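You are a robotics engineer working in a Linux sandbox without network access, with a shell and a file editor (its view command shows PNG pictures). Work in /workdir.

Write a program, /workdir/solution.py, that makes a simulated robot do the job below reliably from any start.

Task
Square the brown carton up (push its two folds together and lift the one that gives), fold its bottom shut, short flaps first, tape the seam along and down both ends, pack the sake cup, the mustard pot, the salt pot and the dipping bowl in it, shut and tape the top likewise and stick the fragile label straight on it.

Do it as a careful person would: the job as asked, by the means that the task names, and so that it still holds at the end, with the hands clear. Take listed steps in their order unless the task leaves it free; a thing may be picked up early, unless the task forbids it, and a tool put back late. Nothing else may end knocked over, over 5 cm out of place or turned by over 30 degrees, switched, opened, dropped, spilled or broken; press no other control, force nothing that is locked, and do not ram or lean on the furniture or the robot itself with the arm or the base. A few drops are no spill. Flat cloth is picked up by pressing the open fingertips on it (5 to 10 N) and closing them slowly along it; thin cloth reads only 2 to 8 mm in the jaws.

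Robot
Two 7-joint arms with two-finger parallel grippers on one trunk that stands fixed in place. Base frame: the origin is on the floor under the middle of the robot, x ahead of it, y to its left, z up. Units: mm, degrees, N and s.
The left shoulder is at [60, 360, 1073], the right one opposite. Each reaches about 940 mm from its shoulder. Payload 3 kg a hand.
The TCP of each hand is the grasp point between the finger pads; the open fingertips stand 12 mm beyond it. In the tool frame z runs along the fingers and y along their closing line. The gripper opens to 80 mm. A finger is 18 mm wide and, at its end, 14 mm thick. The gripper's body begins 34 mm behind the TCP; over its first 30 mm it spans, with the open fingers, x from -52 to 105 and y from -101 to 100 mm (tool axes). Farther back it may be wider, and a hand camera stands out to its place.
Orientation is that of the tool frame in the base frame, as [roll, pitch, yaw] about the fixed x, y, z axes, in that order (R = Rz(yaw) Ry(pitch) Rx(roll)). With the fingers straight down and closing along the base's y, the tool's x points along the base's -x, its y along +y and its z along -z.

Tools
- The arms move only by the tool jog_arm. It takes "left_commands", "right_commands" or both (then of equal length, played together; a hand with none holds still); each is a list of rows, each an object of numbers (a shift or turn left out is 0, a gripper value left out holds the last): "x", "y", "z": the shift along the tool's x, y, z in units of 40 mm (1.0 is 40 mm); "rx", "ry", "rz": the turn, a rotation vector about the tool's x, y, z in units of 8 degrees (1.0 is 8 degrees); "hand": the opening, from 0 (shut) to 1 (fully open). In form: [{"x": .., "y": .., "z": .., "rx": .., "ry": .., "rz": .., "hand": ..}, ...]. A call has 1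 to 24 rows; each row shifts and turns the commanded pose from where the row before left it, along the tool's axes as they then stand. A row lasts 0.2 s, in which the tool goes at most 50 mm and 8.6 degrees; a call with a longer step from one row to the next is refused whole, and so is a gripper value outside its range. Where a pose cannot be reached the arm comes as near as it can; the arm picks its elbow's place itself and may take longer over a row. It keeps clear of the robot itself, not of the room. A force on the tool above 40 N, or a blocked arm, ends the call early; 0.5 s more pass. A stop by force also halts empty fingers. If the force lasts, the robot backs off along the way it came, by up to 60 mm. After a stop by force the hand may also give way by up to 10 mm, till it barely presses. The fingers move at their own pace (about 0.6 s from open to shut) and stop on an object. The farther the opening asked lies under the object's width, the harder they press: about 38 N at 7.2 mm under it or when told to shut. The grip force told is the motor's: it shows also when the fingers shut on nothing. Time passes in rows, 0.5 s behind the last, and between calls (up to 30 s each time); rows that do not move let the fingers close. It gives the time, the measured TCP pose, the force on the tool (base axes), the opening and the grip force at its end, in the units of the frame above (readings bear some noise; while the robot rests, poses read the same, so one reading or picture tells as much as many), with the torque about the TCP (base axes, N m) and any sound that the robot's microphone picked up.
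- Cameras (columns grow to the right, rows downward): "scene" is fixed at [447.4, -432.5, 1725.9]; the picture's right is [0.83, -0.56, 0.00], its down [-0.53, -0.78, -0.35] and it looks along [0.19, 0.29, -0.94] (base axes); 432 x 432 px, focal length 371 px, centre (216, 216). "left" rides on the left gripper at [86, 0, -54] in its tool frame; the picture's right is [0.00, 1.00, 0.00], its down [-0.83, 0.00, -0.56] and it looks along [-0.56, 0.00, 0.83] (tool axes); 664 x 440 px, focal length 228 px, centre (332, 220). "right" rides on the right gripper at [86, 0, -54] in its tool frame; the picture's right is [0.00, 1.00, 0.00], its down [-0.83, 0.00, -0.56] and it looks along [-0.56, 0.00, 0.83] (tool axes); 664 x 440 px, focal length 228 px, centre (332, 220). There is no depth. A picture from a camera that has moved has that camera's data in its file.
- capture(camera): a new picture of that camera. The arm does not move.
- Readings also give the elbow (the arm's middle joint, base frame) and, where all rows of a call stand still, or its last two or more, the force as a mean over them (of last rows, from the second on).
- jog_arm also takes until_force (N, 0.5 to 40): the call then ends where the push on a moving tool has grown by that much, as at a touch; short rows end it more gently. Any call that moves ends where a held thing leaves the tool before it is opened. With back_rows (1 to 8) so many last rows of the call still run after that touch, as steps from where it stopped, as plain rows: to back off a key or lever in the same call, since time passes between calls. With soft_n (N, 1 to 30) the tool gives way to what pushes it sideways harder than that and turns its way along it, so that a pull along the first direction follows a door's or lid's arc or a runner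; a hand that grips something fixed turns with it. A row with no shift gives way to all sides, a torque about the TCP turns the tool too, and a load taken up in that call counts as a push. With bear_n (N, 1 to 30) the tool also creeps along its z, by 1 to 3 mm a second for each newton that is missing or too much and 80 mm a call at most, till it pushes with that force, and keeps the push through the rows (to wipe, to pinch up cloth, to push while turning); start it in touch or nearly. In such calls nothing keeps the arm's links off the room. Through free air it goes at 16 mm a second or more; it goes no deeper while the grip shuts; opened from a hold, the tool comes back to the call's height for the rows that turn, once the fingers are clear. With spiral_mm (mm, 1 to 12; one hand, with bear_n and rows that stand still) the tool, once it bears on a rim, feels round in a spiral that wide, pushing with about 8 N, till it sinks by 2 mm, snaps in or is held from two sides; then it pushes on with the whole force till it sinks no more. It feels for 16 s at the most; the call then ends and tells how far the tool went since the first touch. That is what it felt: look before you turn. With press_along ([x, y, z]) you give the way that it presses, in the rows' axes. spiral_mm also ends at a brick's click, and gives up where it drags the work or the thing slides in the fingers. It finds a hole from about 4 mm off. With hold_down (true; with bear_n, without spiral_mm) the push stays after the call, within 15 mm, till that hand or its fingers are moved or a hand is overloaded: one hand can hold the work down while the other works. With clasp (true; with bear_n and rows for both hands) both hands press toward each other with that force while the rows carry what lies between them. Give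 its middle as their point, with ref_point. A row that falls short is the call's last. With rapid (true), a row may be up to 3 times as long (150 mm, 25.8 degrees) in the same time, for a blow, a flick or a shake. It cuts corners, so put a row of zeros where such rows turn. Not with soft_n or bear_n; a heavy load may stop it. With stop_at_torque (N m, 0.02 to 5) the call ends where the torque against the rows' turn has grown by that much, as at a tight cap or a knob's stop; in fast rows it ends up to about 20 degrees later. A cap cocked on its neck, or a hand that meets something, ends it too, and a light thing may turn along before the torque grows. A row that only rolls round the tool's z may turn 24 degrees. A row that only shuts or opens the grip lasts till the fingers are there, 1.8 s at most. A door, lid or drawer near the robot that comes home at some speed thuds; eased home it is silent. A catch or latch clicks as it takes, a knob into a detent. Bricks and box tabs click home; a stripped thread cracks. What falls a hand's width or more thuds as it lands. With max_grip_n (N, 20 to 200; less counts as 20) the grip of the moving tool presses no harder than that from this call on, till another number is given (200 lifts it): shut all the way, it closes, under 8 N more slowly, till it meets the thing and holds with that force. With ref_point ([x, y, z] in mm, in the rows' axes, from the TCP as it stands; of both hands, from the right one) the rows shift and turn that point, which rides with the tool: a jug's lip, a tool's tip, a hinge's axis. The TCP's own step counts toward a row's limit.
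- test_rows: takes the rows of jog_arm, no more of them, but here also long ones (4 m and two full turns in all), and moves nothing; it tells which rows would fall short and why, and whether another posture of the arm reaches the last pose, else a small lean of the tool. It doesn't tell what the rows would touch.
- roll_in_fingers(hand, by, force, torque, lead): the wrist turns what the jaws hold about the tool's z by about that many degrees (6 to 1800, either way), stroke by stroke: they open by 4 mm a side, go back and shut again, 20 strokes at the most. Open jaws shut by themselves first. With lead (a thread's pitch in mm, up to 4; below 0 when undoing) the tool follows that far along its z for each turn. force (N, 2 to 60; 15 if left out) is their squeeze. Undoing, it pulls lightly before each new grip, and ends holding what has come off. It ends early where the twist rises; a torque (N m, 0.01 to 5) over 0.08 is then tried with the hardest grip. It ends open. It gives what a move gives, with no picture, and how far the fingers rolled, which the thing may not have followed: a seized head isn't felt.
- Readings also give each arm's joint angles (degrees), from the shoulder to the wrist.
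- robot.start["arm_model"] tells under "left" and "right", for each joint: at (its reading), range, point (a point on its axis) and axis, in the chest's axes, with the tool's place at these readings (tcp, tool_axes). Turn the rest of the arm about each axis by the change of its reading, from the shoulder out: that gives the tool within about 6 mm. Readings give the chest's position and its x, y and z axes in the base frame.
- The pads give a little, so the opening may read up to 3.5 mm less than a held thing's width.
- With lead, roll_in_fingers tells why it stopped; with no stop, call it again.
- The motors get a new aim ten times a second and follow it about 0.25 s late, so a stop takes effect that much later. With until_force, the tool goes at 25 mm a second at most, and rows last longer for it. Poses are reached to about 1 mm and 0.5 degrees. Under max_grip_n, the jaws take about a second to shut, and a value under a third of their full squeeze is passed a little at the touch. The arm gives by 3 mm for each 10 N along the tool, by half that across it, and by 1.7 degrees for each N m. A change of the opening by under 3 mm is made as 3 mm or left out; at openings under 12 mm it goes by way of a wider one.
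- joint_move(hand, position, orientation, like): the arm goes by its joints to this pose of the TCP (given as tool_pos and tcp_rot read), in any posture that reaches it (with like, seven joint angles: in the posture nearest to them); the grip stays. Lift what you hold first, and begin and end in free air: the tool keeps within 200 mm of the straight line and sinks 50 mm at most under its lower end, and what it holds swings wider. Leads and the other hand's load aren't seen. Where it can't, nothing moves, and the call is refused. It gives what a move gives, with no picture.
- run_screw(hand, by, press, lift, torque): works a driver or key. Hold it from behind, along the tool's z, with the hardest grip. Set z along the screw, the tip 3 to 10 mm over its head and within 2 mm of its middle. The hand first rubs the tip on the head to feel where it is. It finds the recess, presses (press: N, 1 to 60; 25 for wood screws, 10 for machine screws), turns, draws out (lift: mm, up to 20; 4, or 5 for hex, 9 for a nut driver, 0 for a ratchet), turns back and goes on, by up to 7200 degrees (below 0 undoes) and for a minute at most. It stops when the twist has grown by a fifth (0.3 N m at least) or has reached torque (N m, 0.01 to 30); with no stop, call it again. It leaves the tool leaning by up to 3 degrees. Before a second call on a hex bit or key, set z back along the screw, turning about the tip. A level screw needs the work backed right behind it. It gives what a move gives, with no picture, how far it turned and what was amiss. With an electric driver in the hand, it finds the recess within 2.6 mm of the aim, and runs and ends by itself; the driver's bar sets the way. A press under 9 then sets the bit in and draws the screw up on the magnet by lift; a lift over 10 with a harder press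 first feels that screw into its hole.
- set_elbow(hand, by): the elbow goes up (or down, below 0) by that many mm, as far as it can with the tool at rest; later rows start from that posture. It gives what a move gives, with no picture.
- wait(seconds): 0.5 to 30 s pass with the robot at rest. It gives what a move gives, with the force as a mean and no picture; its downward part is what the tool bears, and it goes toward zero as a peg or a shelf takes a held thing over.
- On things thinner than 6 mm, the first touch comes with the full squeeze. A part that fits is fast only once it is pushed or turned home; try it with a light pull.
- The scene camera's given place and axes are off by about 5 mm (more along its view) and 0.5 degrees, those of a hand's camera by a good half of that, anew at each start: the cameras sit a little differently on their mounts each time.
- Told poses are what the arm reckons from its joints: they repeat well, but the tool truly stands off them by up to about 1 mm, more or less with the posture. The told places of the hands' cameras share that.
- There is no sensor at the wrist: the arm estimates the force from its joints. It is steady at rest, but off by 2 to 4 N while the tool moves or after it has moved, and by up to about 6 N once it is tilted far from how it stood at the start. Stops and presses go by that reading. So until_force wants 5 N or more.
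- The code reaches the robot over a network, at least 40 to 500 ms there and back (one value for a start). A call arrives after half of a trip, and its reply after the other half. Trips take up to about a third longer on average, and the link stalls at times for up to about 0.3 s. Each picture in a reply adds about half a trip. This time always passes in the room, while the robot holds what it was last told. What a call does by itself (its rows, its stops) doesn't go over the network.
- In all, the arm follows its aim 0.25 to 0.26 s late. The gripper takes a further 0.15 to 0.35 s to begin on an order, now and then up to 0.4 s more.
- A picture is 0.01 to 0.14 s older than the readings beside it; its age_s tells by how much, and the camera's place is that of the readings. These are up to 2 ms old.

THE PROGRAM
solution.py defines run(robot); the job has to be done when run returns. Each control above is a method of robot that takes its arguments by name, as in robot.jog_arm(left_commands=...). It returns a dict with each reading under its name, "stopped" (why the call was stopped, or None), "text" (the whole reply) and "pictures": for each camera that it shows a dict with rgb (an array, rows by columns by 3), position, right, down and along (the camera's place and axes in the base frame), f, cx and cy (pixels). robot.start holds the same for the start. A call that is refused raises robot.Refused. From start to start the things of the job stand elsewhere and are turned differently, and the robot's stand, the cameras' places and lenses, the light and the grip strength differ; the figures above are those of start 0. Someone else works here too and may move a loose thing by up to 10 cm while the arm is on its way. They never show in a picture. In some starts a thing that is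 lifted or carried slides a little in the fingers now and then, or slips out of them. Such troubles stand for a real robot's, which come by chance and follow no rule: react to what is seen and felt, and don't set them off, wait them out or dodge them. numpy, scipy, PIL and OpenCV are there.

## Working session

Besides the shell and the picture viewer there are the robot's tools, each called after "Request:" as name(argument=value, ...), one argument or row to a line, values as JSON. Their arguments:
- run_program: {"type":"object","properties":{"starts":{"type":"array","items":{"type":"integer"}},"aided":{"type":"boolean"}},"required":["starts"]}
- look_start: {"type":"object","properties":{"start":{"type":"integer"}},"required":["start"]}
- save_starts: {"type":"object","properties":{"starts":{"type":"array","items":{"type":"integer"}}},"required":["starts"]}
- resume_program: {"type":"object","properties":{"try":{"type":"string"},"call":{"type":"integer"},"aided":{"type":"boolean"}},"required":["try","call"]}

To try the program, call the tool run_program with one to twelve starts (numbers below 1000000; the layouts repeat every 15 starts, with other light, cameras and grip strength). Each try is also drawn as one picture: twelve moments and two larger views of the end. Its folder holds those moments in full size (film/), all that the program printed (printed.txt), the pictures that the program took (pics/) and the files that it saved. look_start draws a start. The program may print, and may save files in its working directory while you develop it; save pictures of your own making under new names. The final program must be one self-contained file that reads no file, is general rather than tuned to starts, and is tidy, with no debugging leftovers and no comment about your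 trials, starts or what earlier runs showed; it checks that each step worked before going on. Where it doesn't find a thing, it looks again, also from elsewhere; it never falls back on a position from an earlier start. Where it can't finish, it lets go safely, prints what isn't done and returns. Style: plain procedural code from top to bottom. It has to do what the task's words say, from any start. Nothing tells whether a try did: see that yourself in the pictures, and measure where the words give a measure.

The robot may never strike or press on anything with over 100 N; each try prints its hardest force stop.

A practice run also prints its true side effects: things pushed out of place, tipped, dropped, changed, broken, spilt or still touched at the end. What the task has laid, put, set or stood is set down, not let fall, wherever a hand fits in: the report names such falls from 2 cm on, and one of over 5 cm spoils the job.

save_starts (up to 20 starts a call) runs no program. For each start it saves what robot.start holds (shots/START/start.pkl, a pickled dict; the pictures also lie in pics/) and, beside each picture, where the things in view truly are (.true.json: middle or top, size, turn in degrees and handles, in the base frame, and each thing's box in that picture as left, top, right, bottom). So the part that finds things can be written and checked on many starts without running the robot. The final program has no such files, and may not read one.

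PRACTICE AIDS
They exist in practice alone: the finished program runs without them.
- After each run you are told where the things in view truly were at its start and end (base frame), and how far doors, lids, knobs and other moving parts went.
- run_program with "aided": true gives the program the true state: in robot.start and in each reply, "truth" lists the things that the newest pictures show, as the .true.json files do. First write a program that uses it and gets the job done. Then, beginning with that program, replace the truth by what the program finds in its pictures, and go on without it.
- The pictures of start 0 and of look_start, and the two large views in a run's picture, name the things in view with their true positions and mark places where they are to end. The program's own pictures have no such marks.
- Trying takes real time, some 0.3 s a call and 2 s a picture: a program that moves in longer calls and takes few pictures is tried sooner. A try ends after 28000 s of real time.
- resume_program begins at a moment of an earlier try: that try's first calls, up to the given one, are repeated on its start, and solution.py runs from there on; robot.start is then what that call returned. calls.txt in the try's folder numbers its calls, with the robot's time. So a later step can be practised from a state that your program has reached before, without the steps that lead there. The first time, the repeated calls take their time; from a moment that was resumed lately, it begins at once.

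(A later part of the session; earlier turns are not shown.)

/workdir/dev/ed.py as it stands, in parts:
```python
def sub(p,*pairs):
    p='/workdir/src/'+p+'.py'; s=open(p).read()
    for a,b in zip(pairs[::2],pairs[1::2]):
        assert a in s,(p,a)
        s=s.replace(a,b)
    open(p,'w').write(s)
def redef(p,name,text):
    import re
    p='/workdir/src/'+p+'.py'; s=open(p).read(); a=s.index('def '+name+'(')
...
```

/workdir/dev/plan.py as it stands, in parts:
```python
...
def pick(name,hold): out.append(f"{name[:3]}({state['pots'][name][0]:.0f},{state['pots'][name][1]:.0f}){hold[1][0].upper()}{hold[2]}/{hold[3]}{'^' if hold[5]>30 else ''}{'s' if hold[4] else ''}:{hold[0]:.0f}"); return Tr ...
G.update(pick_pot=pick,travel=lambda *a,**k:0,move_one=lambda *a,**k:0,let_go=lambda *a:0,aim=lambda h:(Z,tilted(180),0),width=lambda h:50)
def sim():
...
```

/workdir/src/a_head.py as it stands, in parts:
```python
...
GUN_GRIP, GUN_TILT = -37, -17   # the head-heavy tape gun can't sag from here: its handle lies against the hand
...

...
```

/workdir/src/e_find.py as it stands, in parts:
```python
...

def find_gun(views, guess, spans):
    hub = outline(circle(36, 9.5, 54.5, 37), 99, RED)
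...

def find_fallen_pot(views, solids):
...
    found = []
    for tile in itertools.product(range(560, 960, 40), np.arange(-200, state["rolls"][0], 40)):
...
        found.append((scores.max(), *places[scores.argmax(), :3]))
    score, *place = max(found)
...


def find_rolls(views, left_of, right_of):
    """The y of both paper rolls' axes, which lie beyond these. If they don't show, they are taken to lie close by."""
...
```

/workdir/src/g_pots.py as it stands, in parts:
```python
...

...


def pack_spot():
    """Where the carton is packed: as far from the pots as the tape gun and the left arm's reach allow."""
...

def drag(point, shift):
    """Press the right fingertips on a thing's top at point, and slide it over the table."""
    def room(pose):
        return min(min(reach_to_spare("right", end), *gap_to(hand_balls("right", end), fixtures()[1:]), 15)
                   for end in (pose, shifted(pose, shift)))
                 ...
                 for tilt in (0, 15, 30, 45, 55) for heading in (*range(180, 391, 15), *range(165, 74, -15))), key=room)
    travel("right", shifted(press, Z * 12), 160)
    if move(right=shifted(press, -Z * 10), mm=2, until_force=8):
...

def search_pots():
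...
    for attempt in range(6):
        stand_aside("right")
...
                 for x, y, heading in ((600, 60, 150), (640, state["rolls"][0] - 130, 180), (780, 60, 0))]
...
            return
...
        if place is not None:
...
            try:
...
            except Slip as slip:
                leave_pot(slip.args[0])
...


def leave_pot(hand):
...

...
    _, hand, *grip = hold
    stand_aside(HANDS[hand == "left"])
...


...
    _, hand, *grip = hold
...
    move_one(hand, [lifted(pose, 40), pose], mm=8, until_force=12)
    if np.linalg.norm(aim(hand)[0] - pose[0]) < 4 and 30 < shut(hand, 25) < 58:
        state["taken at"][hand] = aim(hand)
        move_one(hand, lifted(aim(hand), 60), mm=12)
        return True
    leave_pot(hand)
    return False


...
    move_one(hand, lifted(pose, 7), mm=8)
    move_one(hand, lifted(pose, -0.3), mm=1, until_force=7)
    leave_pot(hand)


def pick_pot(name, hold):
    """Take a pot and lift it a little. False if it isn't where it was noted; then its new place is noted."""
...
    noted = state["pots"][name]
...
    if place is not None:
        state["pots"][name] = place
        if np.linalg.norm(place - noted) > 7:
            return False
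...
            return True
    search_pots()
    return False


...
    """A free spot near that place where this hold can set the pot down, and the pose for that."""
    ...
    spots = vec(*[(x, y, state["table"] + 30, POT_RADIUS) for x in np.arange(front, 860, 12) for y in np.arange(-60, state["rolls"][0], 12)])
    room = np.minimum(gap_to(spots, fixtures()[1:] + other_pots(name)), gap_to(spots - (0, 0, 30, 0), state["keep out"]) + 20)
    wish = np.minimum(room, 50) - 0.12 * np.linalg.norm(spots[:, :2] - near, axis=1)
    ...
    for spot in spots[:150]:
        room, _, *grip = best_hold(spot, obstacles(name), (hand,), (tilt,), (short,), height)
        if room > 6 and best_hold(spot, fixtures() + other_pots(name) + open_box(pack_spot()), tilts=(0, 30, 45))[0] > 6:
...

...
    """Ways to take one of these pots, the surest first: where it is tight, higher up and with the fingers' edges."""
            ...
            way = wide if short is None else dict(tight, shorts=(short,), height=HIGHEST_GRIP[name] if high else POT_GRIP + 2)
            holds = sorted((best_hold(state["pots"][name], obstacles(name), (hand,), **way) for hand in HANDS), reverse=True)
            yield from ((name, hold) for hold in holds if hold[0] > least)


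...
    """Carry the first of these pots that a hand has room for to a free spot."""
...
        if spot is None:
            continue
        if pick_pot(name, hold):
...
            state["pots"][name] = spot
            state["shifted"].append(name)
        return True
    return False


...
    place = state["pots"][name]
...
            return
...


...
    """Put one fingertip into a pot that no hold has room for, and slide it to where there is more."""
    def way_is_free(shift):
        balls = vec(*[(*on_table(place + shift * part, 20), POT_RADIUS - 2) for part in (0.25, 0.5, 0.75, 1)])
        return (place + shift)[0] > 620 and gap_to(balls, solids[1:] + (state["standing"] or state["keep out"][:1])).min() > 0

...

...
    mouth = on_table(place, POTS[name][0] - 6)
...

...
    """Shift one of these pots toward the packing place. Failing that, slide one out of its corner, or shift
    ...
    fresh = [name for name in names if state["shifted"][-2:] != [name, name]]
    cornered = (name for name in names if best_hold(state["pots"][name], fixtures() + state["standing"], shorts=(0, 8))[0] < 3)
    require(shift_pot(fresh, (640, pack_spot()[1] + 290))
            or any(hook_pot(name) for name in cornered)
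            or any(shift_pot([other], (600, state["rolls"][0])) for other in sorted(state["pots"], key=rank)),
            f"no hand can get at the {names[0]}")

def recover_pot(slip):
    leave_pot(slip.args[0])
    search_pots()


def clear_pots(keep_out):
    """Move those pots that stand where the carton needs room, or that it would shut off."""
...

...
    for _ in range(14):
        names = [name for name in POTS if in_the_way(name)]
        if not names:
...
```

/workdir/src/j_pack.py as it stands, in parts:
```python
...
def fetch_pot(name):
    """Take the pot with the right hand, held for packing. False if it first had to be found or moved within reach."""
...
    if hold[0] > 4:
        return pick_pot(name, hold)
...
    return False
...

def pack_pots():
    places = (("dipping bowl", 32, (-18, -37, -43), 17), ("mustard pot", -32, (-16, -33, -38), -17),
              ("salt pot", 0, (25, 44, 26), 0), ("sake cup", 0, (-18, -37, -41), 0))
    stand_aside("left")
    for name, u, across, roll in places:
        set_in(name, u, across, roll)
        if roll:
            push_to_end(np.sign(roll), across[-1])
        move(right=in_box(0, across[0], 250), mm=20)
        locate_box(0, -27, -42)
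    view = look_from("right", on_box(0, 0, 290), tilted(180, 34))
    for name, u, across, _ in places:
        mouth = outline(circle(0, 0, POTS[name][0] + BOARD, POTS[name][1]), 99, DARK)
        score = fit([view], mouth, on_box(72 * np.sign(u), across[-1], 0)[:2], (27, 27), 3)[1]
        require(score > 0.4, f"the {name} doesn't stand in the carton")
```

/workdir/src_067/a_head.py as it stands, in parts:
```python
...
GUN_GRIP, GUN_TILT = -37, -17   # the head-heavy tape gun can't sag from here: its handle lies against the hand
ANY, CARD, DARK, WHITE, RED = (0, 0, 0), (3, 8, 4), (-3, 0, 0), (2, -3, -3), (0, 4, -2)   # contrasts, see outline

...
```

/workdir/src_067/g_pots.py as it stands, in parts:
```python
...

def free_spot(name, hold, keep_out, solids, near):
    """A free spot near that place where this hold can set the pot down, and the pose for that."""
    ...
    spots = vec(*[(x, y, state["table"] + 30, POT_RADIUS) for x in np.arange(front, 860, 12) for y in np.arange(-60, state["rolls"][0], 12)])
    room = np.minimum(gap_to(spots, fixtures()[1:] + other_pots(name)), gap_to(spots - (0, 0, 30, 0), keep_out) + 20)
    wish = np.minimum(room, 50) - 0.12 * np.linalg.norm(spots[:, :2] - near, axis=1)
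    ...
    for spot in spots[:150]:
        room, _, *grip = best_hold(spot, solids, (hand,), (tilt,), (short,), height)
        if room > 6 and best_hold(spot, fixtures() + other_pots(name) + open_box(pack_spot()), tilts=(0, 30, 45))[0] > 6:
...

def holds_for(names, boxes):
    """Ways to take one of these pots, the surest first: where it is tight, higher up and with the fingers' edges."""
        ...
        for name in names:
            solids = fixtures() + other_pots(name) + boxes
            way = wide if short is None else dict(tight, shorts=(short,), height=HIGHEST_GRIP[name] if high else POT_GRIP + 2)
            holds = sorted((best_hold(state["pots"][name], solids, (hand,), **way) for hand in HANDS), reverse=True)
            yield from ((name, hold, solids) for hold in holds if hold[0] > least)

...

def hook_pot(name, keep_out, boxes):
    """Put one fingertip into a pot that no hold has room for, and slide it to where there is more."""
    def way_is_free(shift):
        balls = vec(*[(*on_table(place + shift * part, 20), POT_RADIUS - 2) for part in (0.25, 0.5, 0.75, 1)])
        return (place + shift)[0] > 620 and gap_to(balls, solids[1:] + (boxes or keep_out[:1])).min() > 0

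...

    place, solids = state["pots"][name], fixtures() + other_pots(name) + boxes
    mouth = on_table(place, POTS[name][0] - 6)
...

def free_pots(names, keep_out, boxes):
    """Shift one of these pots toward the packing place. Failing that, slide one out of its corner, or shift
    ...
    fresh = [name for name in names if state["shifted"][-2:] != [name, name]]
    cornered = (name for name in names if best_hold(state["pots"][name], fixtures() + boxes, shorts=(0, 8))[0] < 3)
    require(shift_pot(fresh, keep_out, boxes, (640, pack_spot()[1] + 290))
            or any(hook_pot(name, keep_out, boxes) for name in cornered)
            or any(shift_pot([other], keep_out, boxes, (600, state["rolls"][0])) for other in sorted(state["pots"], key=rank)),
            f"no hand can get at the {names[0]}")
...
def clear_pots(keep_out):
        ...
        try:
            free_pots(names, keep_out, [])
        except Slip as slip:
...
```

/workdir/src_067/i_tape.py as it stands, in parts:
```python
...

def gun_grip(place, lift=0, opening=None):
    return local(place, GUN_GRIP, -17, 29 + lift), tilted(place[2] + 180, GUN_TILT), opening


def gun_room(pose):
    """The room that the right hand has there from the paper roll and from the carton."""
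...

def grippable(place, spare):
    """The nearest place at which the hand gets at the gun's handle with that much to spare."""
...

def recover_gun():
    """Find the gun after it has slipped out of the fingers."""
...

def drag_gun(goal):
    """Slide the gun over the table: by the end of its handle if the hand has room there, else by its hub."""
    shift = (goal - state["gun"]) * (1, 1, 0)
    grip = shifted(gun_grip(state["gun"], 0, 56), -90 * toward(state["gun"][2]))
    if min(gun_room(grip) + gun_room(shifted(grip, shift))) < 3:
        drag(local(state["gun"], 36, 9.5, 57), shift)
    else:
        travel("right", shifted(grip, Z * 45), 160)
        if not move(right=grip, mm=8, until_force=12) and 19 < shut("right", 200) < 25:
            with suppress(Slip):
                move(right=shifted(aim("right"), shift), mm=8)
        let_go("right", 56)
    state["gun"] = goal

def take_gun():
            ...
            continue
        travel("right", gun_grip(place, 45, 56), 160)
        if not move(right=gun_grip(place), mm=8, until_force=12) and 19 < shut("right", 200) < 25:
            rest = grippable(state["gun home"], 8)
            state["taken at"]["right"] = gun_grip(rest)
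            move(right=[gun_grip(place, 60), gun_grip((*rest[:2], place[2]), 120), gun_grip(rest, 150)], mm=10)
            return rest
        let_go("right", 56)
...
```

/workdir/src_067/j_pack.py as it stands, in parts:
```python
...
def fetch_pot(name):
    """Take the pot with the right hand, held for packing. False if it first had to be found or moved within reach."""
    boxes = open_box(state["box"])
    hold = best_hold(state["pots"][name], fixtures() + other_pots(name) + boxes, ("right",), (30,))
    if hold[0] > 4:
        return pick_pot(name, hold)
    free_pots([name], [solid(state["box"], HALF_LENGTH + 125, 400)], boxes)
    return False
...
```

View /workdir/v/a.png

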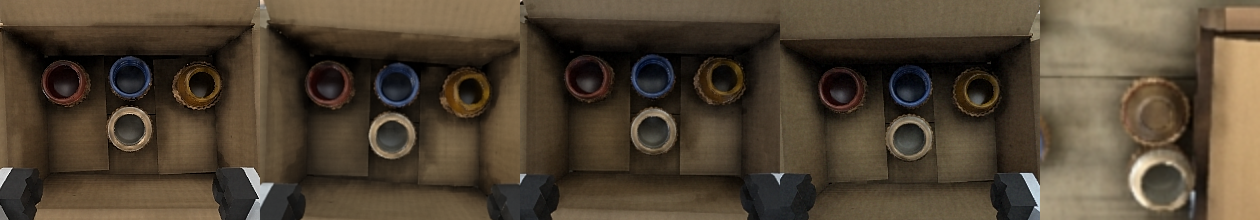

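```bash
cd /workdir/dev; cp -r ../src ../src_067; python3 - <<'E'
from ed import *
sub('e_find','''def find_rolls(''','''def find_fallen_pot(views, solids):
    """A pot that has rolled over shows as a ball of bare clay and card, where none of the solids is."""
    found = []
    for tile in itertools.product(range(560, 960, 40), np.arange(-200, state["rolls"][0], 40)):
        edges = [outline(circle(0, 0, 0, 26) @ axes(view["eye"] - on_table(tile), X).T + Z * 24, 99, CLAY) for view in views]
        places = vec(*[(tile[0] + dx, tile[1] + dy, 0, 0) for dx, dy in itertools.product(range(-20, 20, 2), repeat=2)])
        scores = match(views, edges, places, 6) * (gap_to(places + (0, 0, state["table"], 20), solids) > 0)
        found.append((scores.max(), *places[scores.argmax(), :3]))
    score, *place = max(found)
    return vec(*place) if score > 0.35 else None


def find_rolls(''')
sub('a_head','ANY, CARD, DARK, WHITE, RED = (0, 0, 0), (3, 8, 4), (-3, 0, 0), (2, -3, -3), (0, 4, -2)   # contrasts, see outline',
 'ANY, CARD, CLAY, DARK = (0, 0, 0), (3, 8, 4), (0, 8, 4), (-3, 0, 0)   # contrasts, see outline\nWHITE, GREY, RED = (2, -3, -3), (0, -6, -6), (0, 4, -2)')
sub('g_pots',
'''def pack_spot():''','''def obstacles(name):
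    return fixtures() + other_pots(name) + state["standing"]


def pack_spot():''',
'def free_spot(name, hold, keep_out, solids, near):','def free_spot(name, hold, near):',
'gap_to(spots - (0, 0, 30, 0), keep_out)','gap_to(spots - (0, 0, 30, 0), state["keep out"])',
'room, _, *grip = best_hold(spot, solids, (hand,)','room, _, *grip = best_hold(spot, obstacles(name), (hand,)',
'def holds_for(names, boxes):','def holds_for(names):',
'''            solids = fixtures() + other_pots(name) + boxes
            way''','''            way''',
'best_hold(state["pots"][name], solids, (hand,), **way)','best_hold(state["pots"][name], obstacles(name), (hand,), **way)',
'((name, hold, solids) for','((name, hold) for',
'def hook_pot(name, keep_out, boxes):','def hook_pot(name):',
'solids[1:] + (boxes or keep_out[:1])','solids[1:] + (state["standing"] or state["keep out"][:1])',
'place, solids = state["pots"][name], fixtures() + other_pots(name) + boxes','place, solids = state["pots"][name], obstacles(name)',
'def free_pots(names, keep_out, boxes):','def free_pots(names):',
'fixtures() + boxes, shorts','fixtures() + state["standing"], shorts',
'shift_pot(fresh, keep_out, boxes, ','shift_pot(fresh, ',
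'hook_pot(name, keep_out, boxes) for','hook_pot(name) for',
'shift_pot([other], keep_out, boxes, ','shift_pot([other], ',
'free_pots(names, keep_out, [])','free_pots(names)',
'''    for _ in range(14):
        names''','''    state["keep out"], state["standing"] = keep_out, []
    for _ in range(14):
        names''')
redef('g_pots','search_pots','''
def search_pots():
    """Look for the loose pots again, note where they are, and right one that has rolled over."""
    for attempt in range(6):
        stand_aside("right")
        views = [look_from("left", on_table((x, y), 380 - 10 * attempt), tilted(heading, 25))
                 for x, y, heading in ((600, 60, 150), (640, state["rolls"][0] - 130, 180), (780, 60, 0))]
        found = {name: find_pot(views, name, (750, 100), (230, 420)) for name in state["pots"]}
        state["pots"].update({name: place for name, place in found.items() if place is not None})
        missing = next((name for name, place in found.items() if place is None), None)
        if missing is None:
            return
        place = find_fallen_pot(views, obstacles(missing)[1:])
        if place is not None:
            state["pots"][missing] = place
            try:
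                right_pot(missing)
            except Slip as slip:
                leave_pot(slip.args[0])
    raise RuntimeError(f"the {missing} doesn't stand anywhere in sight")
''')
redef('g_pots','pick_pot','''
def hover(name, hold):
    _, hand, *grip = hold
    stand_aside(HANDS[hand == "left"])
    travel(hand, lifted(pot_pose(state["pots"][name], *grip), 60, 80), 240)


def grip_pot(name, hold):
    _, hand, *grip = hold
    pose = pot_pose(state["pots"][name], *grip)
    move_one(hand, [lifted(pose, 40), pose], mm=8, until_force=12)
    if np.linalg.norm(aim(hand)[0] - pose[0]) < 4 and 30 < shut(hand, 25) < 58:
        state["taken at"][hand] = aim(hand)
        move_one(hand, lifted(aim(hand), 60), mm=12)
        return True
    leave_pot(hand)
    return False


def put_pot(hand, pose):
    travel(hand, lifted(pose, 60), 240 if state["standing"] else 150)
    move_one(hand, lifted(pose, 7), mm=8)
    move_one(hand, lifted(pose, -0.3), mm=1, until_force=7)
    leave_pot(hand)


def pick_pot(name, hold):
    """Take a pot and lift it a little. False if it isn't where it was noted; then its new place is noted."""
    hover(name, hold)
    noted = state["pots"][name]
    place = find_pot([look(hold[1])], name, noted, (120, 120))
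    if place is not None:
        state["pots"][name] = place
        if np.linalg.norm(place - noted) > 7:
            return False
        if grip_pot(name, hold):
            return True
    search_pots()
    return False
''')
redef('g_pots','shift_pot','''
def shift_pot(names, near):
    """Carry the first of these pots that a hand has room for to a free spot."""
    for name, hold in holds_for(names):
        spot, pose = free_spot(name, hold, near)
        if spot is None:
            continue
        if pick_pot(name, hold):
            put_pot(hold[1], pose)
            state["pots"][name] = spot
            state["shifted"].append(name)
        return True
    return False


def right_pot(name):
    """Set a pot that has rolled over down again a quarter turn on; its heavy foot then rights it.
    Where the hand has no room to lean that far, this at least brings the pot into the open."""
    place = state["pots"][name]
    leaning = [(name, hold) for tilt in (-30, 52, -18, 40) if (hold := best_hold(place, obstacles(name), tilts=(tilt,)))[0] > 1]
    for _, hold in itertools.chain(leaning, holds_for([name])):
        pose = free_spot(name, (*hold[:3], 52 if hold[3] < 10 else -30, 0, POT_GRIP + hold[4]), (720, place[1]))[1]
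        if pose is not None:
            hover(name, hold)
            if grip_pot(name, hold):
                put_pot(hold[1], pose)
            return
    raise RuntimeError(f"no hand can get at the {name}, which has rolled over")
''')
sub('j_pack','''    boxes = open_box(state["box"])
    hold = best_hold(state["pots"][name], fixtures() + other_pots(name) + boxes, ("right",), (30,))''',
'''    state["keep out"], state["standing"] = [solid(state["box"], HALF_LENGTH + 125, 400)], open_box(state["box"])
    hold = best_hold(state["pots"][name], obstacles(name), ("right",), (30,))''',
'free_pots([name], [solid(state["box"], HALF_LENGTH + 125, 400)], boxes)','free_pots([name])')
E
cat plan.py; cat > gp.py <<'E'
from ob import *
d=setup('067_start26'); vs=[loadview(f'{d}/pics/{n}_right.png',56) for n in (142,144)]
def at(v,px,z):
    l=sight_lines(v,np.array([px],float))[0]@v['axes'].T; return v['eye']+l*(740+z-v['eye'][2])/l[2]
v=vs[1]; P=lambda x,y:((x-728)/4+300-.4,(y-680)/4+270-.4)
plate=[at(v,P(*p),58) for p in ((768,1020),(775,1008),(962,920),(1184,946),(1145,1030))]
hand=[at(v,P(*p),42) for p in ((1352,1000),(1343,1020),(1178,975),(1165,1000))]
s=loadpic(f'{d}/pics/148_scene.png'); s['eye'],s['axes']=seated(s,np.zeros(6)); Q=lambda x,y:(x/4+220-.4,(y-680)/4+80-.4)
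plate2=[at(s,Q(*p),58) for p in ((572,932),(577,955),(380,1006),(208,931),(245,844))]
print(np.array(plate),np.array(hand),np.array(plate2),state['rolls'],sep='\n')
for pl in (plate,plate2):
  h=heading_of(pl[0]-pl[4]); print(h,[np.round(turn(Z,-h)@(p-pl[0]))[:2] for p in pl+(hand if pl is plate else [])])
E
python3 gp.py
```

```text
from off import *
import time,types
TT=pickle.load(open('truth.pkl','rb')); ROLL=[289,289,386,438,488,387,337,240,288,337,288,288,488,438,288]
state['robot']=types.SimpleNamespace(start=pickle.load(open('/workdir/shots/0/start.pkl','rb')))
def load(s):
    T=TT[s]; c=T['brown carton']; g=T.get('red tape gun',dict(centre=[736,-672],yaw=9)); l=T['fragile label']
    state.update(box=vec(*c['centre'][:2],c['yaw'])+toward(c['yaw'])*75,gun=vec(*g['centre'][:2],g['yaw']),label=vec(*l['centre'][:2],l['yaw']+90),rolls=(ROLL[s],ROLL[s]-1090),pots={n:vec(*T[n]['centre'][:2],0) for n in POTS})
out=[]
def pick(name,hold): out.append(f"{name[:3]}({state['pots'][name][0]:.0f},{state['pots'][name][1]:.0f}){hold[1][0].upper()}{hold[2]}/{hold[3]}{'^' if hold[5]>30 else ''}{'s' if hold[4] else ''}:{hold[0]:.0f}"); return True
G.update(pick_pot=pick,travel=lambda *a,**k:0,move_one=lambda *a,**k:0,let_go=lambda *a:0,aim=lambda h:(Z,tilted(180),0),width=lambda h:50)
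def sim():
    out.clear(); state["shifted"]=[]
    try:
        clear_pots(carton_way()); out.append('|'); state['box']=pack_spot()
        for n in ('dipping bowl','mustard pot','salt pot','sake cup'): require(any(fetch_pot(n) for _ in range(8)),'loop'); del state['pots'][n]; out[-1]+='*'
        return True
    except RuntimeError as e: out.append('!!! '+str(e))
if __name__=='__main__':
    for s in range(15):
        load(s); t=time.time(); d=np.linalg.norm(within_reach(state['box'])-state['box']); sim(); print(s,f'drag{d:.0f}',*out,f'{time.time()-t:.0f}s')
[[ 946.86 -460.21  798.  ]
 [ 939.28 -456.67  798.  ]
 [ 886.07 -370.24  798.  ]
 [ 900.89 -267.64  798.  ]
 [ 952.54 -280.12  798.  ]]
[[ 951.51 -173.19  782.  ]
 [ 964.67 -175.32  782.  ]
 [ 935.74 -261.    782.  ]
 [ 951.85 -265.53  782.  ]]
[[ 943.66 -461.93  798.  ]
 [ 931.3  -466.7   798.  ]
 [ 878.69 -368.68  798.  ]
 [ 899.34 -270.33  798.  ]
 [ 953.24 -279.75  798.  ]]
(np.float64(290.15625), np.float64(-799.84375))
-91.80846984826167 [array([0., 0.]), array([-3., -8.]), array([-88., -64.]), array([-191.,  -52.]), array([-180.,    0.]), array([-287.,   -4.]), array([-285.,    9.]), array([-199.,  -17.]), array([-195.,   -1.])]
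-93.00921397538443 [array([0., 0.]), array([  5., -12.]), array([-90., -70.]), array([-189.,  -54.]), array([-182.,    0.])]
```

```bash
cd /workdir/dev; python3 - <<'E'
from ed import *
redef('e_find','find_gun','''
def find_gun(views, guess, spans, side=1):
    """The gun's middle and the heading of its nose. Side is 1 where its red hub is up, -1 where its grey plate is."""
    plate = [(u, w, 58) for u, w in ((-38, -24), (62, -24), (146, 42), (144, 53), (-38, 30))]
    head, w = outline(circle(36, 9.5, 54.5, 37), 99, RED) if side > 0 else outline(plate, 22, GREY), -17.25 * side
    place = fit(views, np.vstack([head, outline(rectangle(-153, -28, w - 13, w + 13, 35), 25, RED)]), guess, spans, 10)[0]
    handle = [corner for z in (16, 42) for corner in rectangle(-153.5, -28, w - 10.75, w + 10.75, z)]
    edges = [np.vstack([head, silhouette(view, place, handle, 15, RED)]) for view in views]
    place, score = fit(views, edges, place, (4, 4, 4), 2)
    return place[:3] if score > 0.45 else None
''')
sub('g_pots','''def drag(point, shift):''','''def drag(point, shift, solids=()):''',
'gap_to(hand_balls("right", end), fixtures()[1:]), 15)','gap_to(hand_balls("right", end), [*fixtures()[1:], *solids]), 15)',
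'travel("right", shifted(press, Z * 12), 160)','travel("right", shifted(press, Z * 12), 220)')
redef('i_tape','gun_room','''
def tail_grip(place, side=1):
    """A hold of the end of the gun's handle, from which it can swing."""
    return local(place, -130, -17 * side, 29), tilted(90 + (place[2] - 90) % 180), None


def shut_box():
    return solid(state["box"], HALF_LENGTH + BOARD, HALF_WIDTH + BOARD, SKIRT + HEIGHT)


def gun_room(pose):
    """The room that the right hand, opened for the handle, has there from the paper roll and from the carton."""
    return [gap_to(hand_balls("right", shifted(pose, 0, 56)), [thing]).min() for thing in (fixtures()[-1], shut_box())]
''')
redef('i_tape','grippable','''
def grippable(place, spare, grip=gun_grip):
    """The nearest place at which the hand gets at the gun's handle with that much to spare."""
    while np.linalg.norm(wrist("right", grip(place))[0] - shoulder("right")) > ARM - spare:
        place = place - X * 2
    while gun_room(grip(place))[1] < spare - 3:
        place = place - Y * 2
    while gun_room(grip(place))[0] < spare - 3:
        place = place + Y * 2
    return place


def grip_handle(pose):
    travel("right", shifted(pose, Z * 45, 56), 220)
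    return not move(right=pose, mm=8, until_force=12) and 19 < shut("right", 200) < 25
''')
redef('i_tape','recover_gun','''
def right_gun(place, side):
    """Lift the gun by its tail till it hangs, and lay it down between carton and paper roll, hub up and nose ahead."""
    grip, nose = tail_grip(place, side), on_table((850, (state["box"][1] - 50 + state["rolls"][1]) / 2), 29)
    R = turn(Z, 90 - 90 * side - place[2]) @ grip[1]
    arc = [(nose - X * 285 * cos(a) + Z * 268 * sin(a), turn(Y, -a / 2) @ R, None) for a in range(90, -1, -10)]
    if grip_handle(grip):
        hanging = [between("right", shifted(grip, Z * 300), shifted(arc[0], Z * 30), part) for part in np.linspace(0, 1, 6)]
        with suppress(Slip):
            move(right=[drawn_in("right", pose) for pose in hanging] + arc, mm=12, deg=6)
    let_go("right", 56)


def recover_gun():
    """Find the gun after it has slipped out of the fingers, and bring it to lie so that it can be taken again."""
    let_go("right", 56)
    for attempt in range(8):
        views = [look_from("right", on_table((x, y), 380 + 5 * attempt), tilted(*way))
                 for x, y, *way in ((800, -420, 350, 30), (700, -470, 180, 28), (560, -420, 180, 15))]
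        for side in (1, -1):
            place = find_gun(views, (750, -430, 35), (240, 260, 180), side)
            if place is not None:
                break
        else:
            continue
        handy = side > 0 and -100 < place[2] < 170
        grip, state["gun"] = gun_grip if handy else lambda at: tail_grip(at, side), place
        if (grippable(place, 3, grip) != place).any():
            drag(local(place, 36, 9.5 * side, 57), grippable(place, 20, grip) - place, [shut_box()])
        elif handy:
            return
        else:
            right_gun(place, side)
    raise RuntimeError("the tape gun fell and could not be got back")
''')
redef('i_tape','drag_gun','''
def drag_gun(goal):
    """Slide the gun over the table: by the end of its handle if the hand has room there, else by its hub."""
    grip, shift = tail_grip(state["gun"]), (goal - state["gun"]) * (1, 1, 0)
    if min(reach_to_spare("right", grip), *gun_room(grip), *gun_room(shifted(grip, shift))) < 3:
        drag(local(state["gun"], 36, 9.5, 57), shift)
    else:
        if grip_handle(grip):
            with suppress(Slip):
                move(right=shifted(aim("right"), shift), mm=8)
        let_go("right", 56)
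    state["gun"] = goal
''')
sub('i_tape','''        travel("right", gun_grip(place, 45, 56), 160)
        if not move(right=gun_grip(place), mm=8, until_force=12) and 19 < shut("right", 200) < 25:
''','''        if grip_handle(gun_grip(place)):
''','''def gun_grip(place, lift=0, opening=None):
    return local(place, GUN_GRIP, -17, 29 + lift), tilted(place[2] + 180, GUN_TILT), opening''','''def gun_grip(place, lift=0):
    return local(place, GUN_GRIP, -17, 29 + lift), tilted(place[2] + 180, GUN_TILT), None''',
'''            move(right=[gun_grip(place, 60), gun_grip((*rest[:2], place[2]), 120), gun_grip(rest, 150)], mm=10)
''','''            lift = 150 if abs(place[2] - rest[2]) < 30 else 210   # to swing round, it has to clear the carton
            way = [between("right", gun_grip(place, lift), gun_grip(rest, lift), part) for part in (0, 0.5, 1)]
            move(right=[drawn_in("right", pose) for pose in way], mm=10)
''')
E
cat > gp2.py <<'E'
from ob import *
import time
d=setup('067_start26'); vs=[loadview(f'{d}/pics/{n}_right.png',80) for n in (142,144)]
_f=fit
def fit(*a):
    r=_f(*a); print(r); G['last']=a[1]; return r
for side in (1,-1):
    t=time.time(); p=find_gun(vs,(750,-430,35),(240,260,180),side); print(side,p,time.time()-t)
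save(np.hstack([overlay(v,r,p,3) for v,r in zip(vs,last)]))
E
python3 gp2.py; cat > gp3.py <<'E'
from plan import *
for s in range(15):
    load(s); state['box']=vec(*WORK_SPOT,ALONG); g=state['gun']; print(s,g,grippable(g,3)-g,grippable(g,8)-g,grippable(g,12)-g, (grippable(grippable(g,12),3)!=grippable(g,12)).any())
E
python3 gp3.py
```

```text
1 None 1.9936072826385498
-1 [ 916.75 -308.75  -99.7 ] 2.6981077194213867
0 [ 892. -603.   -3.] [0. 0. 0.] [0. 0. 0.] [0. 0. 0.] False
1 [ 855. -586.  -14.] [0. 0. 0.] [0. 0. 0.] [0. 0. 0.] False
2 [ 755. -463.   10.] [0. 0. 0.] [0. 0. 0.] [0. 0. 0.] False
3 [ 738. -480.   14.] [ 0. 20.  0.] [ 0. 24.  0.] [ 0. 28.  0.] False
4 [ 774. -391.   10.] [0. 0. 0.] [0. 0. 0.] [0. 0. 0.] False
5 [ 771. -445.   19.] [0. 0. 0.] [0. 0. 0.] [0. 0. 0.] False
6 [ 792. -497.   -3.] [0. 0. 0.] [0. 0. 0.] [0. 0. 0.] False
7 [ 736. -672.    9.] [ 0. 10.  0.] [ 0. 16.  0.] [ 0. 20.  0.] False
8 [ 782. -591.   34.] [0. 0. 0.] [0. 0. 0.] [0. 0. 0.] False
9 [ 791. -553.   23.] [0. 0. 0.] [0. 0. 0.] [0. 4. 0.] False
10 [ 756. -630.   33.] [ 0. 22.  0.] [ 0. 28.  0.] [ 0. 32.  0.] False
11 [ 751. -641.   30.] [ 0. 34.  0.] [ 0. 38.  0.] [ 0. 44.  0.] False
12 [ 784. -420.  -10.] [0. 0. 0.] [0. 0. 0.] [0. 0. 0.] False
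13 [ 821. -478.    1.] [0. 8. 0.] [ 0. 14.  0.] [ 0. 18.  0.] False
14 [ 931. -603.  -16.] [-22.   0.   0.] [-28.   0.   0.] [-32.   0.   0.] FalseTraceback (most recent call last):
  File "/workdir/dev/gp2.py", line 9, in <module>
    save(np.hstack([overlay(v,r,p,3) for v,r in zip(vs,last)]))
                                                       ^^^^
NameError: name 'last' is not defined. Did you mean: 'list'?
```

View /workdir/v/a.png

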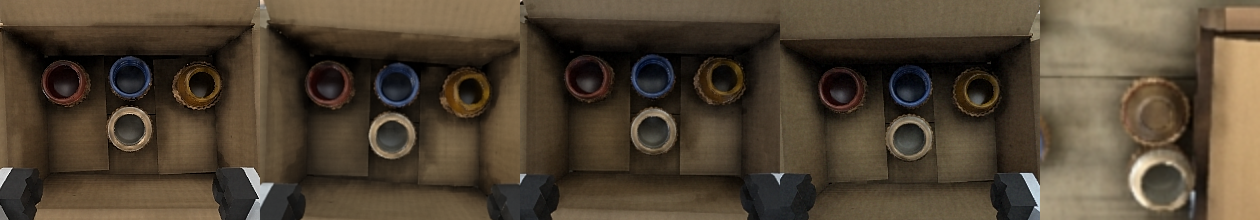

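```bash
cd /workdir/dev; python3 - <<'E'
from ed import *
redef('j_pack','set_in','''
def look_in_box():
    return [look_from("right", on_box(0, 0, 290), tilted(180, 34))]


def set_in(name, u, across, roll):
    """Fetch a pot and stand it on the carton's floor; across gives w at three heights on its way down.
    False if it slipped and stands elsewhere in the carton."""
    floor = (2 * BOARD if roll else BOARD) + 14 * abs(sin(roll))
    way = [in_box(u, w, floor + POT_GRIP + height, roll, -POT_GRIP) for w, height in zip(across, (190, 45, 0))]
    for _ in range(12):
        try:
            if fetch_pot(name):
                travel("right", way[0], 240)
                move(right=way[1], mm=15)
                move(right=way[2], mm=4, until_force=15)
                require(aim("right")[0][2] < way[2][0][2] + 15, f"something is in the {name}'s way in the carton")
                let_go("right", width("right") + 11)
                move(right=shifted(aim("right"), Z * 30), mm=10)
                return True
        except Slip as slip:
            leave_pot(slip.args[0])
            if slip.args[0] == "right" and find_pot(look_in_box(), name, state["box"], (60, 88)) is not None:
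                return False
            search_pots()
    raise RuntimeError(f"the {name} could not be packed")
''')
redef('j_pack','pack_pots','''
def pack_pots():
    places = (("dipping bowl", 32, (-18, -37, -43), 17), ("mustard pot", -32, (-16, -33, -38), -17),
              ("salt pot", 0, (25, 44, 26), 0), ("sake cup", 0, (-18, -37, -41), 0))
    stood = {}
    for name, u, across, roll in places:
        if set_in(name, u, across, roll):
            if roll:
                push_to_end(np.sign(roll), across[-1])
            move(right=in_box(0, across[0], 250), mm=20)
            stood[name] = 72 * np.sign(u), across[-1], 0
        del state["pots"][name]
        locate_box(0, -27, -42)
    views = look_in_box()
    for name, spot in stood.items():
        mouth = outline(circle(0, 0, POTS[name][0] + BOARD, POTS[name][1]), 99, DARK)
        require(fit(views, mouth, on_box(*spot)[:2], (27, 27), 3)[1] > 0.4, f"the {name} doesn't stand in the carton")
''')
sub('g_pots','''def recover_pot(slip):
    leave_pot(slip.args[0])
    search_pots()


''','','''            recover_pot(slip)
''','''            leave_pot(slip.args[0])
            search_pots()
''')
E
cat > rs.py <<'E'


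def after_gun_slip():
    state["aim"] = {h: measured(h) for h in HANDS}
    recover_gun()
    tape_seam(SKIRT)


def after_pot_slip():
    state["aim"] = {h: measured(h) for h in HANDS}
    del state["pots"]["dipping bowl"]
    state["box"] = vec(677.5, -227.8, -94.2)
    state["keep out"], state["standing"] = [solid(state["box"], HALF_LENGTH + 125, 400)], open_box(state["box"])
    leave_pot("right")
    find_pot(look_in_box(), "mustard pot", state["box"], (60, 88))
    search_pots()


def after_bowl_slip():
    state["aim"] = {h: measured(h) for h in HANDS}
    state["keep out"], state["standing"] = carton_way(), []
    leave_pot("left")
    search_pots()
E
echo "find_fallen_pot right_pot right_gun" >> watch; python3 plan.py | grep -c '!!!'; ./build from=067_start5:pack_pots only=after_pot_slip add=rs.py
```

```text
0
resume 067_start5 call 190
built 1672
```

Request:
resume_program(
  try="067_start5",
  call=232,
  aided=true,
)

```text
start 5: the program ran to its end; ended at 889 s after 90 calls; force stops 0; side effects: none; picture: runs/069_start5/film.png
truly, at the start (base frame, mm): brown carton middle [692.0, -90.0, 742.0], turned -97.0 degrees; sake cup middle [624.0, 100.0, 760.0], turned -112.0 degrees; brown carton inside top [648.0, -84.0, 818.0], turned -97.0 degrees; mustard pot middle [709.0, 166.0, 761.0], turned 99.0 degrees; salt pot middle [779.0, 75.0, 759.0], turned -42.0 degrees; dipping bowl middle [614.0, 308.0, 757.0], turned 28.0 degrees; fragile label middle [894.0, 219.0, 815.0], turned -106.0 degrees; brown carton back bottom flap middle [586.0, -228.0, 751.0], turned to 0.0 degrees (shut 90.0, open 0.0); brown carton back wall middle [674.0, -239.0, 751.0], turned to 178.0 degrees (shut 90.0, open 0.0); brown carton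 front bottom flap middle [604.0, -79.0, 742.0], turned to 0.0 degrees (shut 90.0, open 0.0); brown carton left bottom flap middle [611.0, -50.0, 748.0], turned to 0.0 degrees (shut 90.0, open 0.0); brown carton left wall middle [696.0, -60.0, 748.0], turned to 2.0 degrees (shut 90.0, open 0.0); brown carton back top flap middle [763.0, -249.0, 751.0], turned to 0.0 degrees (shut 90.0, open 0.0); brown carton front top flap middle [780.0, -100.0, 742.0], turned to 0.0 degrees (shut 90.0, open 0.0); brown carton left top flap middle [780.0, -70.0, 748.0], turned to 0.0 degrees (shut 90.0, open 0.0); red tape gun middle [771.0, -445.0, 769.0], turned 19.0 degrees
truly, at the end (base frame, mm): brown carton middle [602.0, -226.0, 792.0], turned 86.0 degrees; sake cup middle [612.0, 132.0, 760.0], turned -112.0 degrees; brown carton inside top [679.0, -232.0, 748.0], turned 86.0 degrees; mustard pot middle [726.0, 57.0, 761.0], turned 7.0 degrees; salt pot middle [798.0, 109.0, 759.0], turned -28.0 degrees; dipping bowl middle [635.0, -301.0, 765.0], turned 103.0 degrees; fragile label middle [894.0, 219.0, 815.0], turned -106.0 degrees; brown carton right top flap middle [688.0, -105.0, 873.0], turned to -27.1 degrees (shut 90.0, open 0.0); brown carton right wall middle [688.0, -122.0, 792.0], turned to 87.5 degrees (shut 90.0, open 0.0); brown carton left top flap middle [671.0, -353.0, 873.0], turned to -28.2 degrees (shut 90.0, open 0.0); brown carton front top flap middle [576.0, -224.0, 870.0], turned to -44.2 degrees (shut 90.0, open 0.0); brown carton back top flap middle [782.0, -234.0, 871.0], turned to -43.4 degrees (shut 90.0, open 0.0); label feeder middle [919.0, 212.0, 777.0], turned -106.0 degrees; brown carton right bottom flap middle [686.0, -161.0, 746.0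], turned to 89.9 degrees (shut 90.0, open 0.0); brown carton left wall middle [671.0, -335.0, 792.0], turned to 87.5 degrees (shut 90.0, open 0.0); brown carton back wall middle [756.0, -232.0, 792.0], turned to 92.5 degrees (shut 90.0, open 0.0)
truly, parts that move: brown carton back bottom flap turns from 90 (shut) to 0 (open) degrees: 0 at the start, -0.3 to 90.3 on the way, 90.2 at the end; brown carton back wall turns from 90 (shut) to 0 (open) degrees: 178 at the start, 45.7 to 178 on the way, 92.5 at the end; brown carton front bottom flap turns from 90 (shut) to 0 (open) degrees: 0 at the start, -0.2 to 90.3 on the way, 90.1 at the end; brown carton left bottom flap turns from 90 (shut) to 0 (open) degrees: 0 at the start, 0 to 144.8 on the way, 89.9 at the end; brown carton left wall turns from 90 (shut) to 0 (open) degrees: 2 at the start, 2 to 134.3 on the way, 87.5 at the end; brown carton back top flap turns from 90 (shut) to 0 (open) degrees: 0 at the start, -87.8 to 1.9 on the way, -43.4 at the end; brown carton front top flap turns from 90 (shut) to 0 (open) degrees: 0 at the start, -88.6 to 1.4 on the way, -44.2 at the end; brown carton left top flap turns from 90 (shut) to 0 (open) degrees: 0 at the start, -59.7 to 0 on the way, -28.2 at the end
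OK to after_pot_slip 280
```

```bash
cd /workdir; grep -E "must\[|cup\[|salt\[|fallen|stop|reach|heard|put_pot" runs/069_start5/log.txt | sed -E 's/ [a-z]{2}=-?[0-9]+//g; s/ C\[[^ ]*//; s/; the commanded.*(one|way)//' | cut -c1-150 | head -60; dev/build from=067_start26:tape_bottom only=after_gun_slip add=rs.py
```

```text
191 leave_pot:1 R[0,0,-2]w70  bowl[635,-301,765] labe[894,219,815]/-106 feed[919,212,777]/-106 must[690,224,768]t126 cup[616,131,760] salt[798,109,759
   find_fallen_pot [] -> [690. 226.   0.]
209 grip_pot:4 R[0,0,0]w55  must[691,225,767]t125
210 grip_pot:6 R[1,1,-3]w55  must[681,223,826]t125
211 put_pot:1 R[0,0,-3]w55  must[700,216,978]t131
212 put_pot:1 R[1,1,-2]w55  must[707,213,828]t91
213 put_pot:2 R[0,1,-1]w55  must[722,215,777]t91 croc[1170,200,814]/-90
214 put_pot:3 R[-1,0,-2]w55  must[724,216,769]t91
215 leave_pot:1 R[-1,0,-1]w70  must[718,210,768]t90
216 leave_pot:2 R[1,-1,-3]w70  must[719,210,768]t90
   find_fallen_pot [] -> [720. 210.   0.]
229 grip_pot:4 L[0,-2,0]w53  must[719,211,767]t89
230 grip_pot:6 L[-2,-2,0]w54  must[713,185,770]t97
231 put_pot:1 L[0,-1,-2]w22 stopped in row 1 (left hand): the held thing left the tool must[663,120,768]t90 cup[615,131,760]
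232 leave_pot:1 L[0,-1,-2]w69  must[660,115,768]t90
   find_fallen_pot [] -> [660. 114.   0.]
246 grip_pot:4 R[-2,0,1]w55  must[660,114,767]t90
247 grip_pot:6 R[0,0,-2]w55  must[668,106,827]t90
248 put_pot:1 R[-3,1,-2]w32 heard: thud stopped in row 4 (right hand): the held thing left the tool must[660,105,767]t53 cup[612,132,760]
249 leave_pot:1 R[-2,0,-2]w70  must[655,95,767]t53
   find_fallen_pot [] -> [654.  92.   0.]
264 grip_pot:4 R[0,1,1]w55  must[653,93,767]t53
265 grip_pot:6 R[-2,1,-1]w55  must[660,86,827]t53
266 put_pot:1 R[1,-1,-2]w55  must[691,60,857]t29
267 put_pot:1 R[1,1,-1]w55  must[691,61,828]t29
268 put_pot:2 R[0,-1,-1]w55  must[707,60,774]t29
269 put_pot:3 R[0,0,-2]w55  must[709,59,767]t29
270 leave_pot:1 R[-1,-1,-2]w70  must[726,57,761]
resume 067_start26 call 97
built 1672
```

Request:
resume_program(
  try="067_start26",
  call=110,
  aided=true,
)

```text
start 26: the program ran to its end; ended at 551 s after 75 calls; force stops 0; side effects: pk carton back bottom is still touched; pk carton front bottom is still touched; picture: runs/070_start26/film.png
truly, at the start (base frame, mm): brown carton middle [687.0, -265.0, 742.0], turned -99.0 degrees; sake cup middle [650.0, 71.0, 760.0], turned 91.0 degrees; brown carton inside top [643.0, -258.0, 818.0], turned -99.0 degrees; mustard pot middle [824.0, -88.0, 761.0], turned 101.0 degrees; salt pot middle [781.0, -2.0, 759.0], turned -56.0 degrees; dipping bowl middle [711.0, 185.0, 757.0], turned 124.0 degrees; fragile label middle [899.0, 46.0, 815.0], turned -91.0 degrees; brown carton back bottom flap middle [575.0, -399.0, 751.0], turned to 0.0 degrees (shut 90.0, open 0.0); brown carton front bottom flap middle [599.0, -251.0, 742.0], turned to 0.0 degrees (shut 90.0, open 0.0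); brown carton left bottom flap middle [608.0, -222.0, 748.0], turned to 0.0 degrees (shut 90.0, open 0.0); brown carton back wall middle [663.0, -413.0, 751.0], turned to 178.0 degrees (shut 90.0, open 0.0); label feeder middle [925.0, 46.0, 777.0], turned -91.0 degrees; brown carton left wall middle [692.0, -235.0, 748.0], turned to 2.0 degrees (shut 90.0, open 0.0); brown carton back top flap middle [751.0, -427.0, 751.0], turned to 0.0 degrees (shut 90.0, open 0.0)
truly, at the end (base frame, mm): brown carton middle [647.0, -252.0, 867.0], turned -20.0 degrees; brown carton inside top [673.0, -180.0, 911.0], turned -20.0 degrees; mustard pot middle [758.0, 95.0, 761.0], turned 132.0 degrees; salt pot middle [781.0, -2.0, 759.0], turned -56.0 degrees; dipping bowl middle [711.0, 185.0, 757.0], turned 124.0 degrees; fragile label middle [899.0, 46.0, 815.0], turned -91.0 degrees; brown carton left bottom flap middle [611.0, -159.0, 914.0], turned to 89.5 degrees (shut 90.0, open 0.0); brown carton front bottom flap middle [660.0, -216.0, 922.0], turned to 82.7 degrees (shut 90.0, open 0.0); brown carton back bottom flap middle [693.0, -146.0, 922.0], turned to 83.0 degrees (shut 90.0, open 0.0); brown carton left wall middle [576.0, -144.0, 866.0], turned to 87.4 degrees (shut 90.0, open 0.0); red tape gun middle [921.0, -260.0, 767.0], turned -89.0 degrees; brown carton back wall middle [706.0, -110.0, 867.0], turned to 92.6 degrees (shut 90.0, open 0.0); brown carton right bottom flap middle [741.0, -203.0, 914.0], turned to 89.5 degrees (shut 90.0, open 0.0); brown carton left top flap middle [576.0, -144.0, 782.0], turned to 0.0 degrees (shut 90.0, open 0.0); carton leaflet middle [1091.0, -297.0, 873.0], turned -92.0 degrees; brown carton right top flap middle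 [777.0, -218.0, 782.0], turned to -0.0 degrees (shut 90.0, open 0.0)
truly, parts that move: brown carton back bottom flap turns from 90 (shut) to 0 (open) degrees: 0 at the start, -0.8 to 90.3 on the way, 83 at the end; brown carton front bottom flap turns from 90 (shut) to 0 (open) degrees: 0 at the start, -0.4 to 90.3 on the way, 82.7 at the end; brown carton left bottom flap turns from 90 (shut) to 0 (open) degrees: 0 at the start, 0 to 144.7 on the way, 89.5 at the end; brown carton back wall turns from 90 (shut) to 0 (open) degrees: 178 at the start, 45.4 to 178 on the way, 92.6 at the end; brown carton left wall turns from 90 (shut) to 0 (open) degrees: 2 at the start, 2 to 134.6 on the way, 87.4 at the end; brown carton back top flap turns from 90 (shut) to 0 (open) degrees: 0 at the start, 0 to 1.9 on the way, 0.4 at the end; brown carton front top flap turns from 90 (shut) to 0 (open) degrees: 0 at the start, -0.2 to 1.4 on the way, 1 at the end; brown carton left top flap turns from 90 (shut) to 0 (open) degrees: 0 at the start, 0 to 0 on the way, 0 at the end
FAILED in after_gun_slip 169 RuntimeError('a pose is out of reach')
```

```bash
cd /workdir; cat > dev/sh <<'E'
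#!/bin/bash
grep -E "$2" runs/$1*/log.txt -h | sed -E 's/ [a-z]{2}=-?[0-9]+//g; s/ C\[[^ ]*//; s/; the commanded.*(one|way)//; s/ (croc|leaf|feed|labe)\[[^ ]*//g; s/stopped in row ([0-9]+) \(.*as was asked/TOUCH\1/' | cut -c1-${W:-150} | head -${N:-60}
E
chmod +x dev/sh; dev/sh 070 "gun|drag|grip_handle|stop|reach|heard|run:"
```

```text
== after_gun_slip 97
98 recover_gun:2 R[-2,2,1]w56  bowl[711,185,757] must[758,95,761] gun[921,-310,767]/-103t176 cup[650,71,760] salt[781,-2,759]
   find_gun [] -> None
   find_gun [] -> [ 920.1 -311.2 -101.6]
107 drag:8 R[-1,0,0]w40 
108 drag:8 R[0,0,0]w40 
109 drag:9 R[-2,1,1]w40 TOUCH10; the commanded pose now lies on the row's li gun[922,-308,769]/-103t179
110 drag:10 R[1,2,3]w40  gun[850,-420,769]/-103t180
111 drag:10 R[0,2,4]w40  gun[789,-518,769]/-106t180
112 drag:11 R[0,0,0]w40 
   find_gun [] -> None
   find_gun [] -> [ 789.1 -519.  -105.7]
120 grip_handle:1 R[-1,0,1]w56 
121 grip_handle:2 R[-1,0,1]w56 
122 grip_handle:2 R[-1,0,1]w22 
123 right_gun:8 R[0,-1,-4]w22  gun[805,-438,917]/-105t111
124 right_gun:8 R[0,0,-4]w22  gun[860,-496,905]/0t70
125 right_gun:8 R[0,-1,0]w22  gun[728,-498,841]/-1t32
126 right_gun:8 R[-2,0,3]w22  gun[705,-498,769]/0
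127 right_gun:9 R[-1,0,2]w56 
   right_gun [] -> None
   find_gun [] -> [ 705.8 -497.1    0.2]
   find_gun [] -> [ 705.6 -496.9    0.3]
138 grip_handle:1 R[0,-1,1]w56 
139 grip_handle:2 R[0,0,0]w56 
140 grip_handle:2 R[0,0,0]w22 
141 take_gun:12 R[0,1,0]w0 stopped in row 10 (right hand): the held thing left the tool gun[693,-519,769]/9
142 recover_gun:2 R[0,1,0]w56 
   find_gun [] -> [ 694.1 -518.1    9.8]
   find_gun [] -> [ 693.5 -518.4    9.9]
153 grip_handle:1 R[-1,1,1]w56 
154 grip_handle:2 R[-1,1,0]w56 
155 grip_handle:2 R[0,1,0]w22 
156 take_gun:12 R[-1,2,-3]w22  SLID red tape gun [18.8 -0.3 37.5] stop gun[732,-582,877]/26t17
157 take_gun:12 R[-1,-1,-5]w22  gun[747,-604,879]/31t17
158 lay_strip:4 R[-2,1,0]w0 heard: thud stopped in row 16 (right hand): the held thing left the tool
159 recover_gun:2 R[-2,1,0]w56 
167 look_from:2 cap right gun[921,-260,767]/-89t176
   find_gun [] -> None
   find_gun [] -> [ 921.7 -263.4  -87.6]
168 drag:8 R[-1,-1,0]w40 
169 drag:8 R[-2,0,0]w40 right hand out of reach, approached as far as the arm can: row 8 (row 8: the arm is stretched; short by 35.0 mm and 0.0 degree
run:1666 after_gun_slip:1571 tape_seam:1336 recover_gun:1187 drag:664 travel:648 move_one:202 move:1643 move:193 require:122
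170 run:14 cap left
171 run:14 cap right
172 run:14 cap scene
```

```bash
cd /workdir; python3 dev/mont.py a 6 0.7 $(ls runs/070_start26/film/*.png | head -12)
```

```text
(2688, 560)
```

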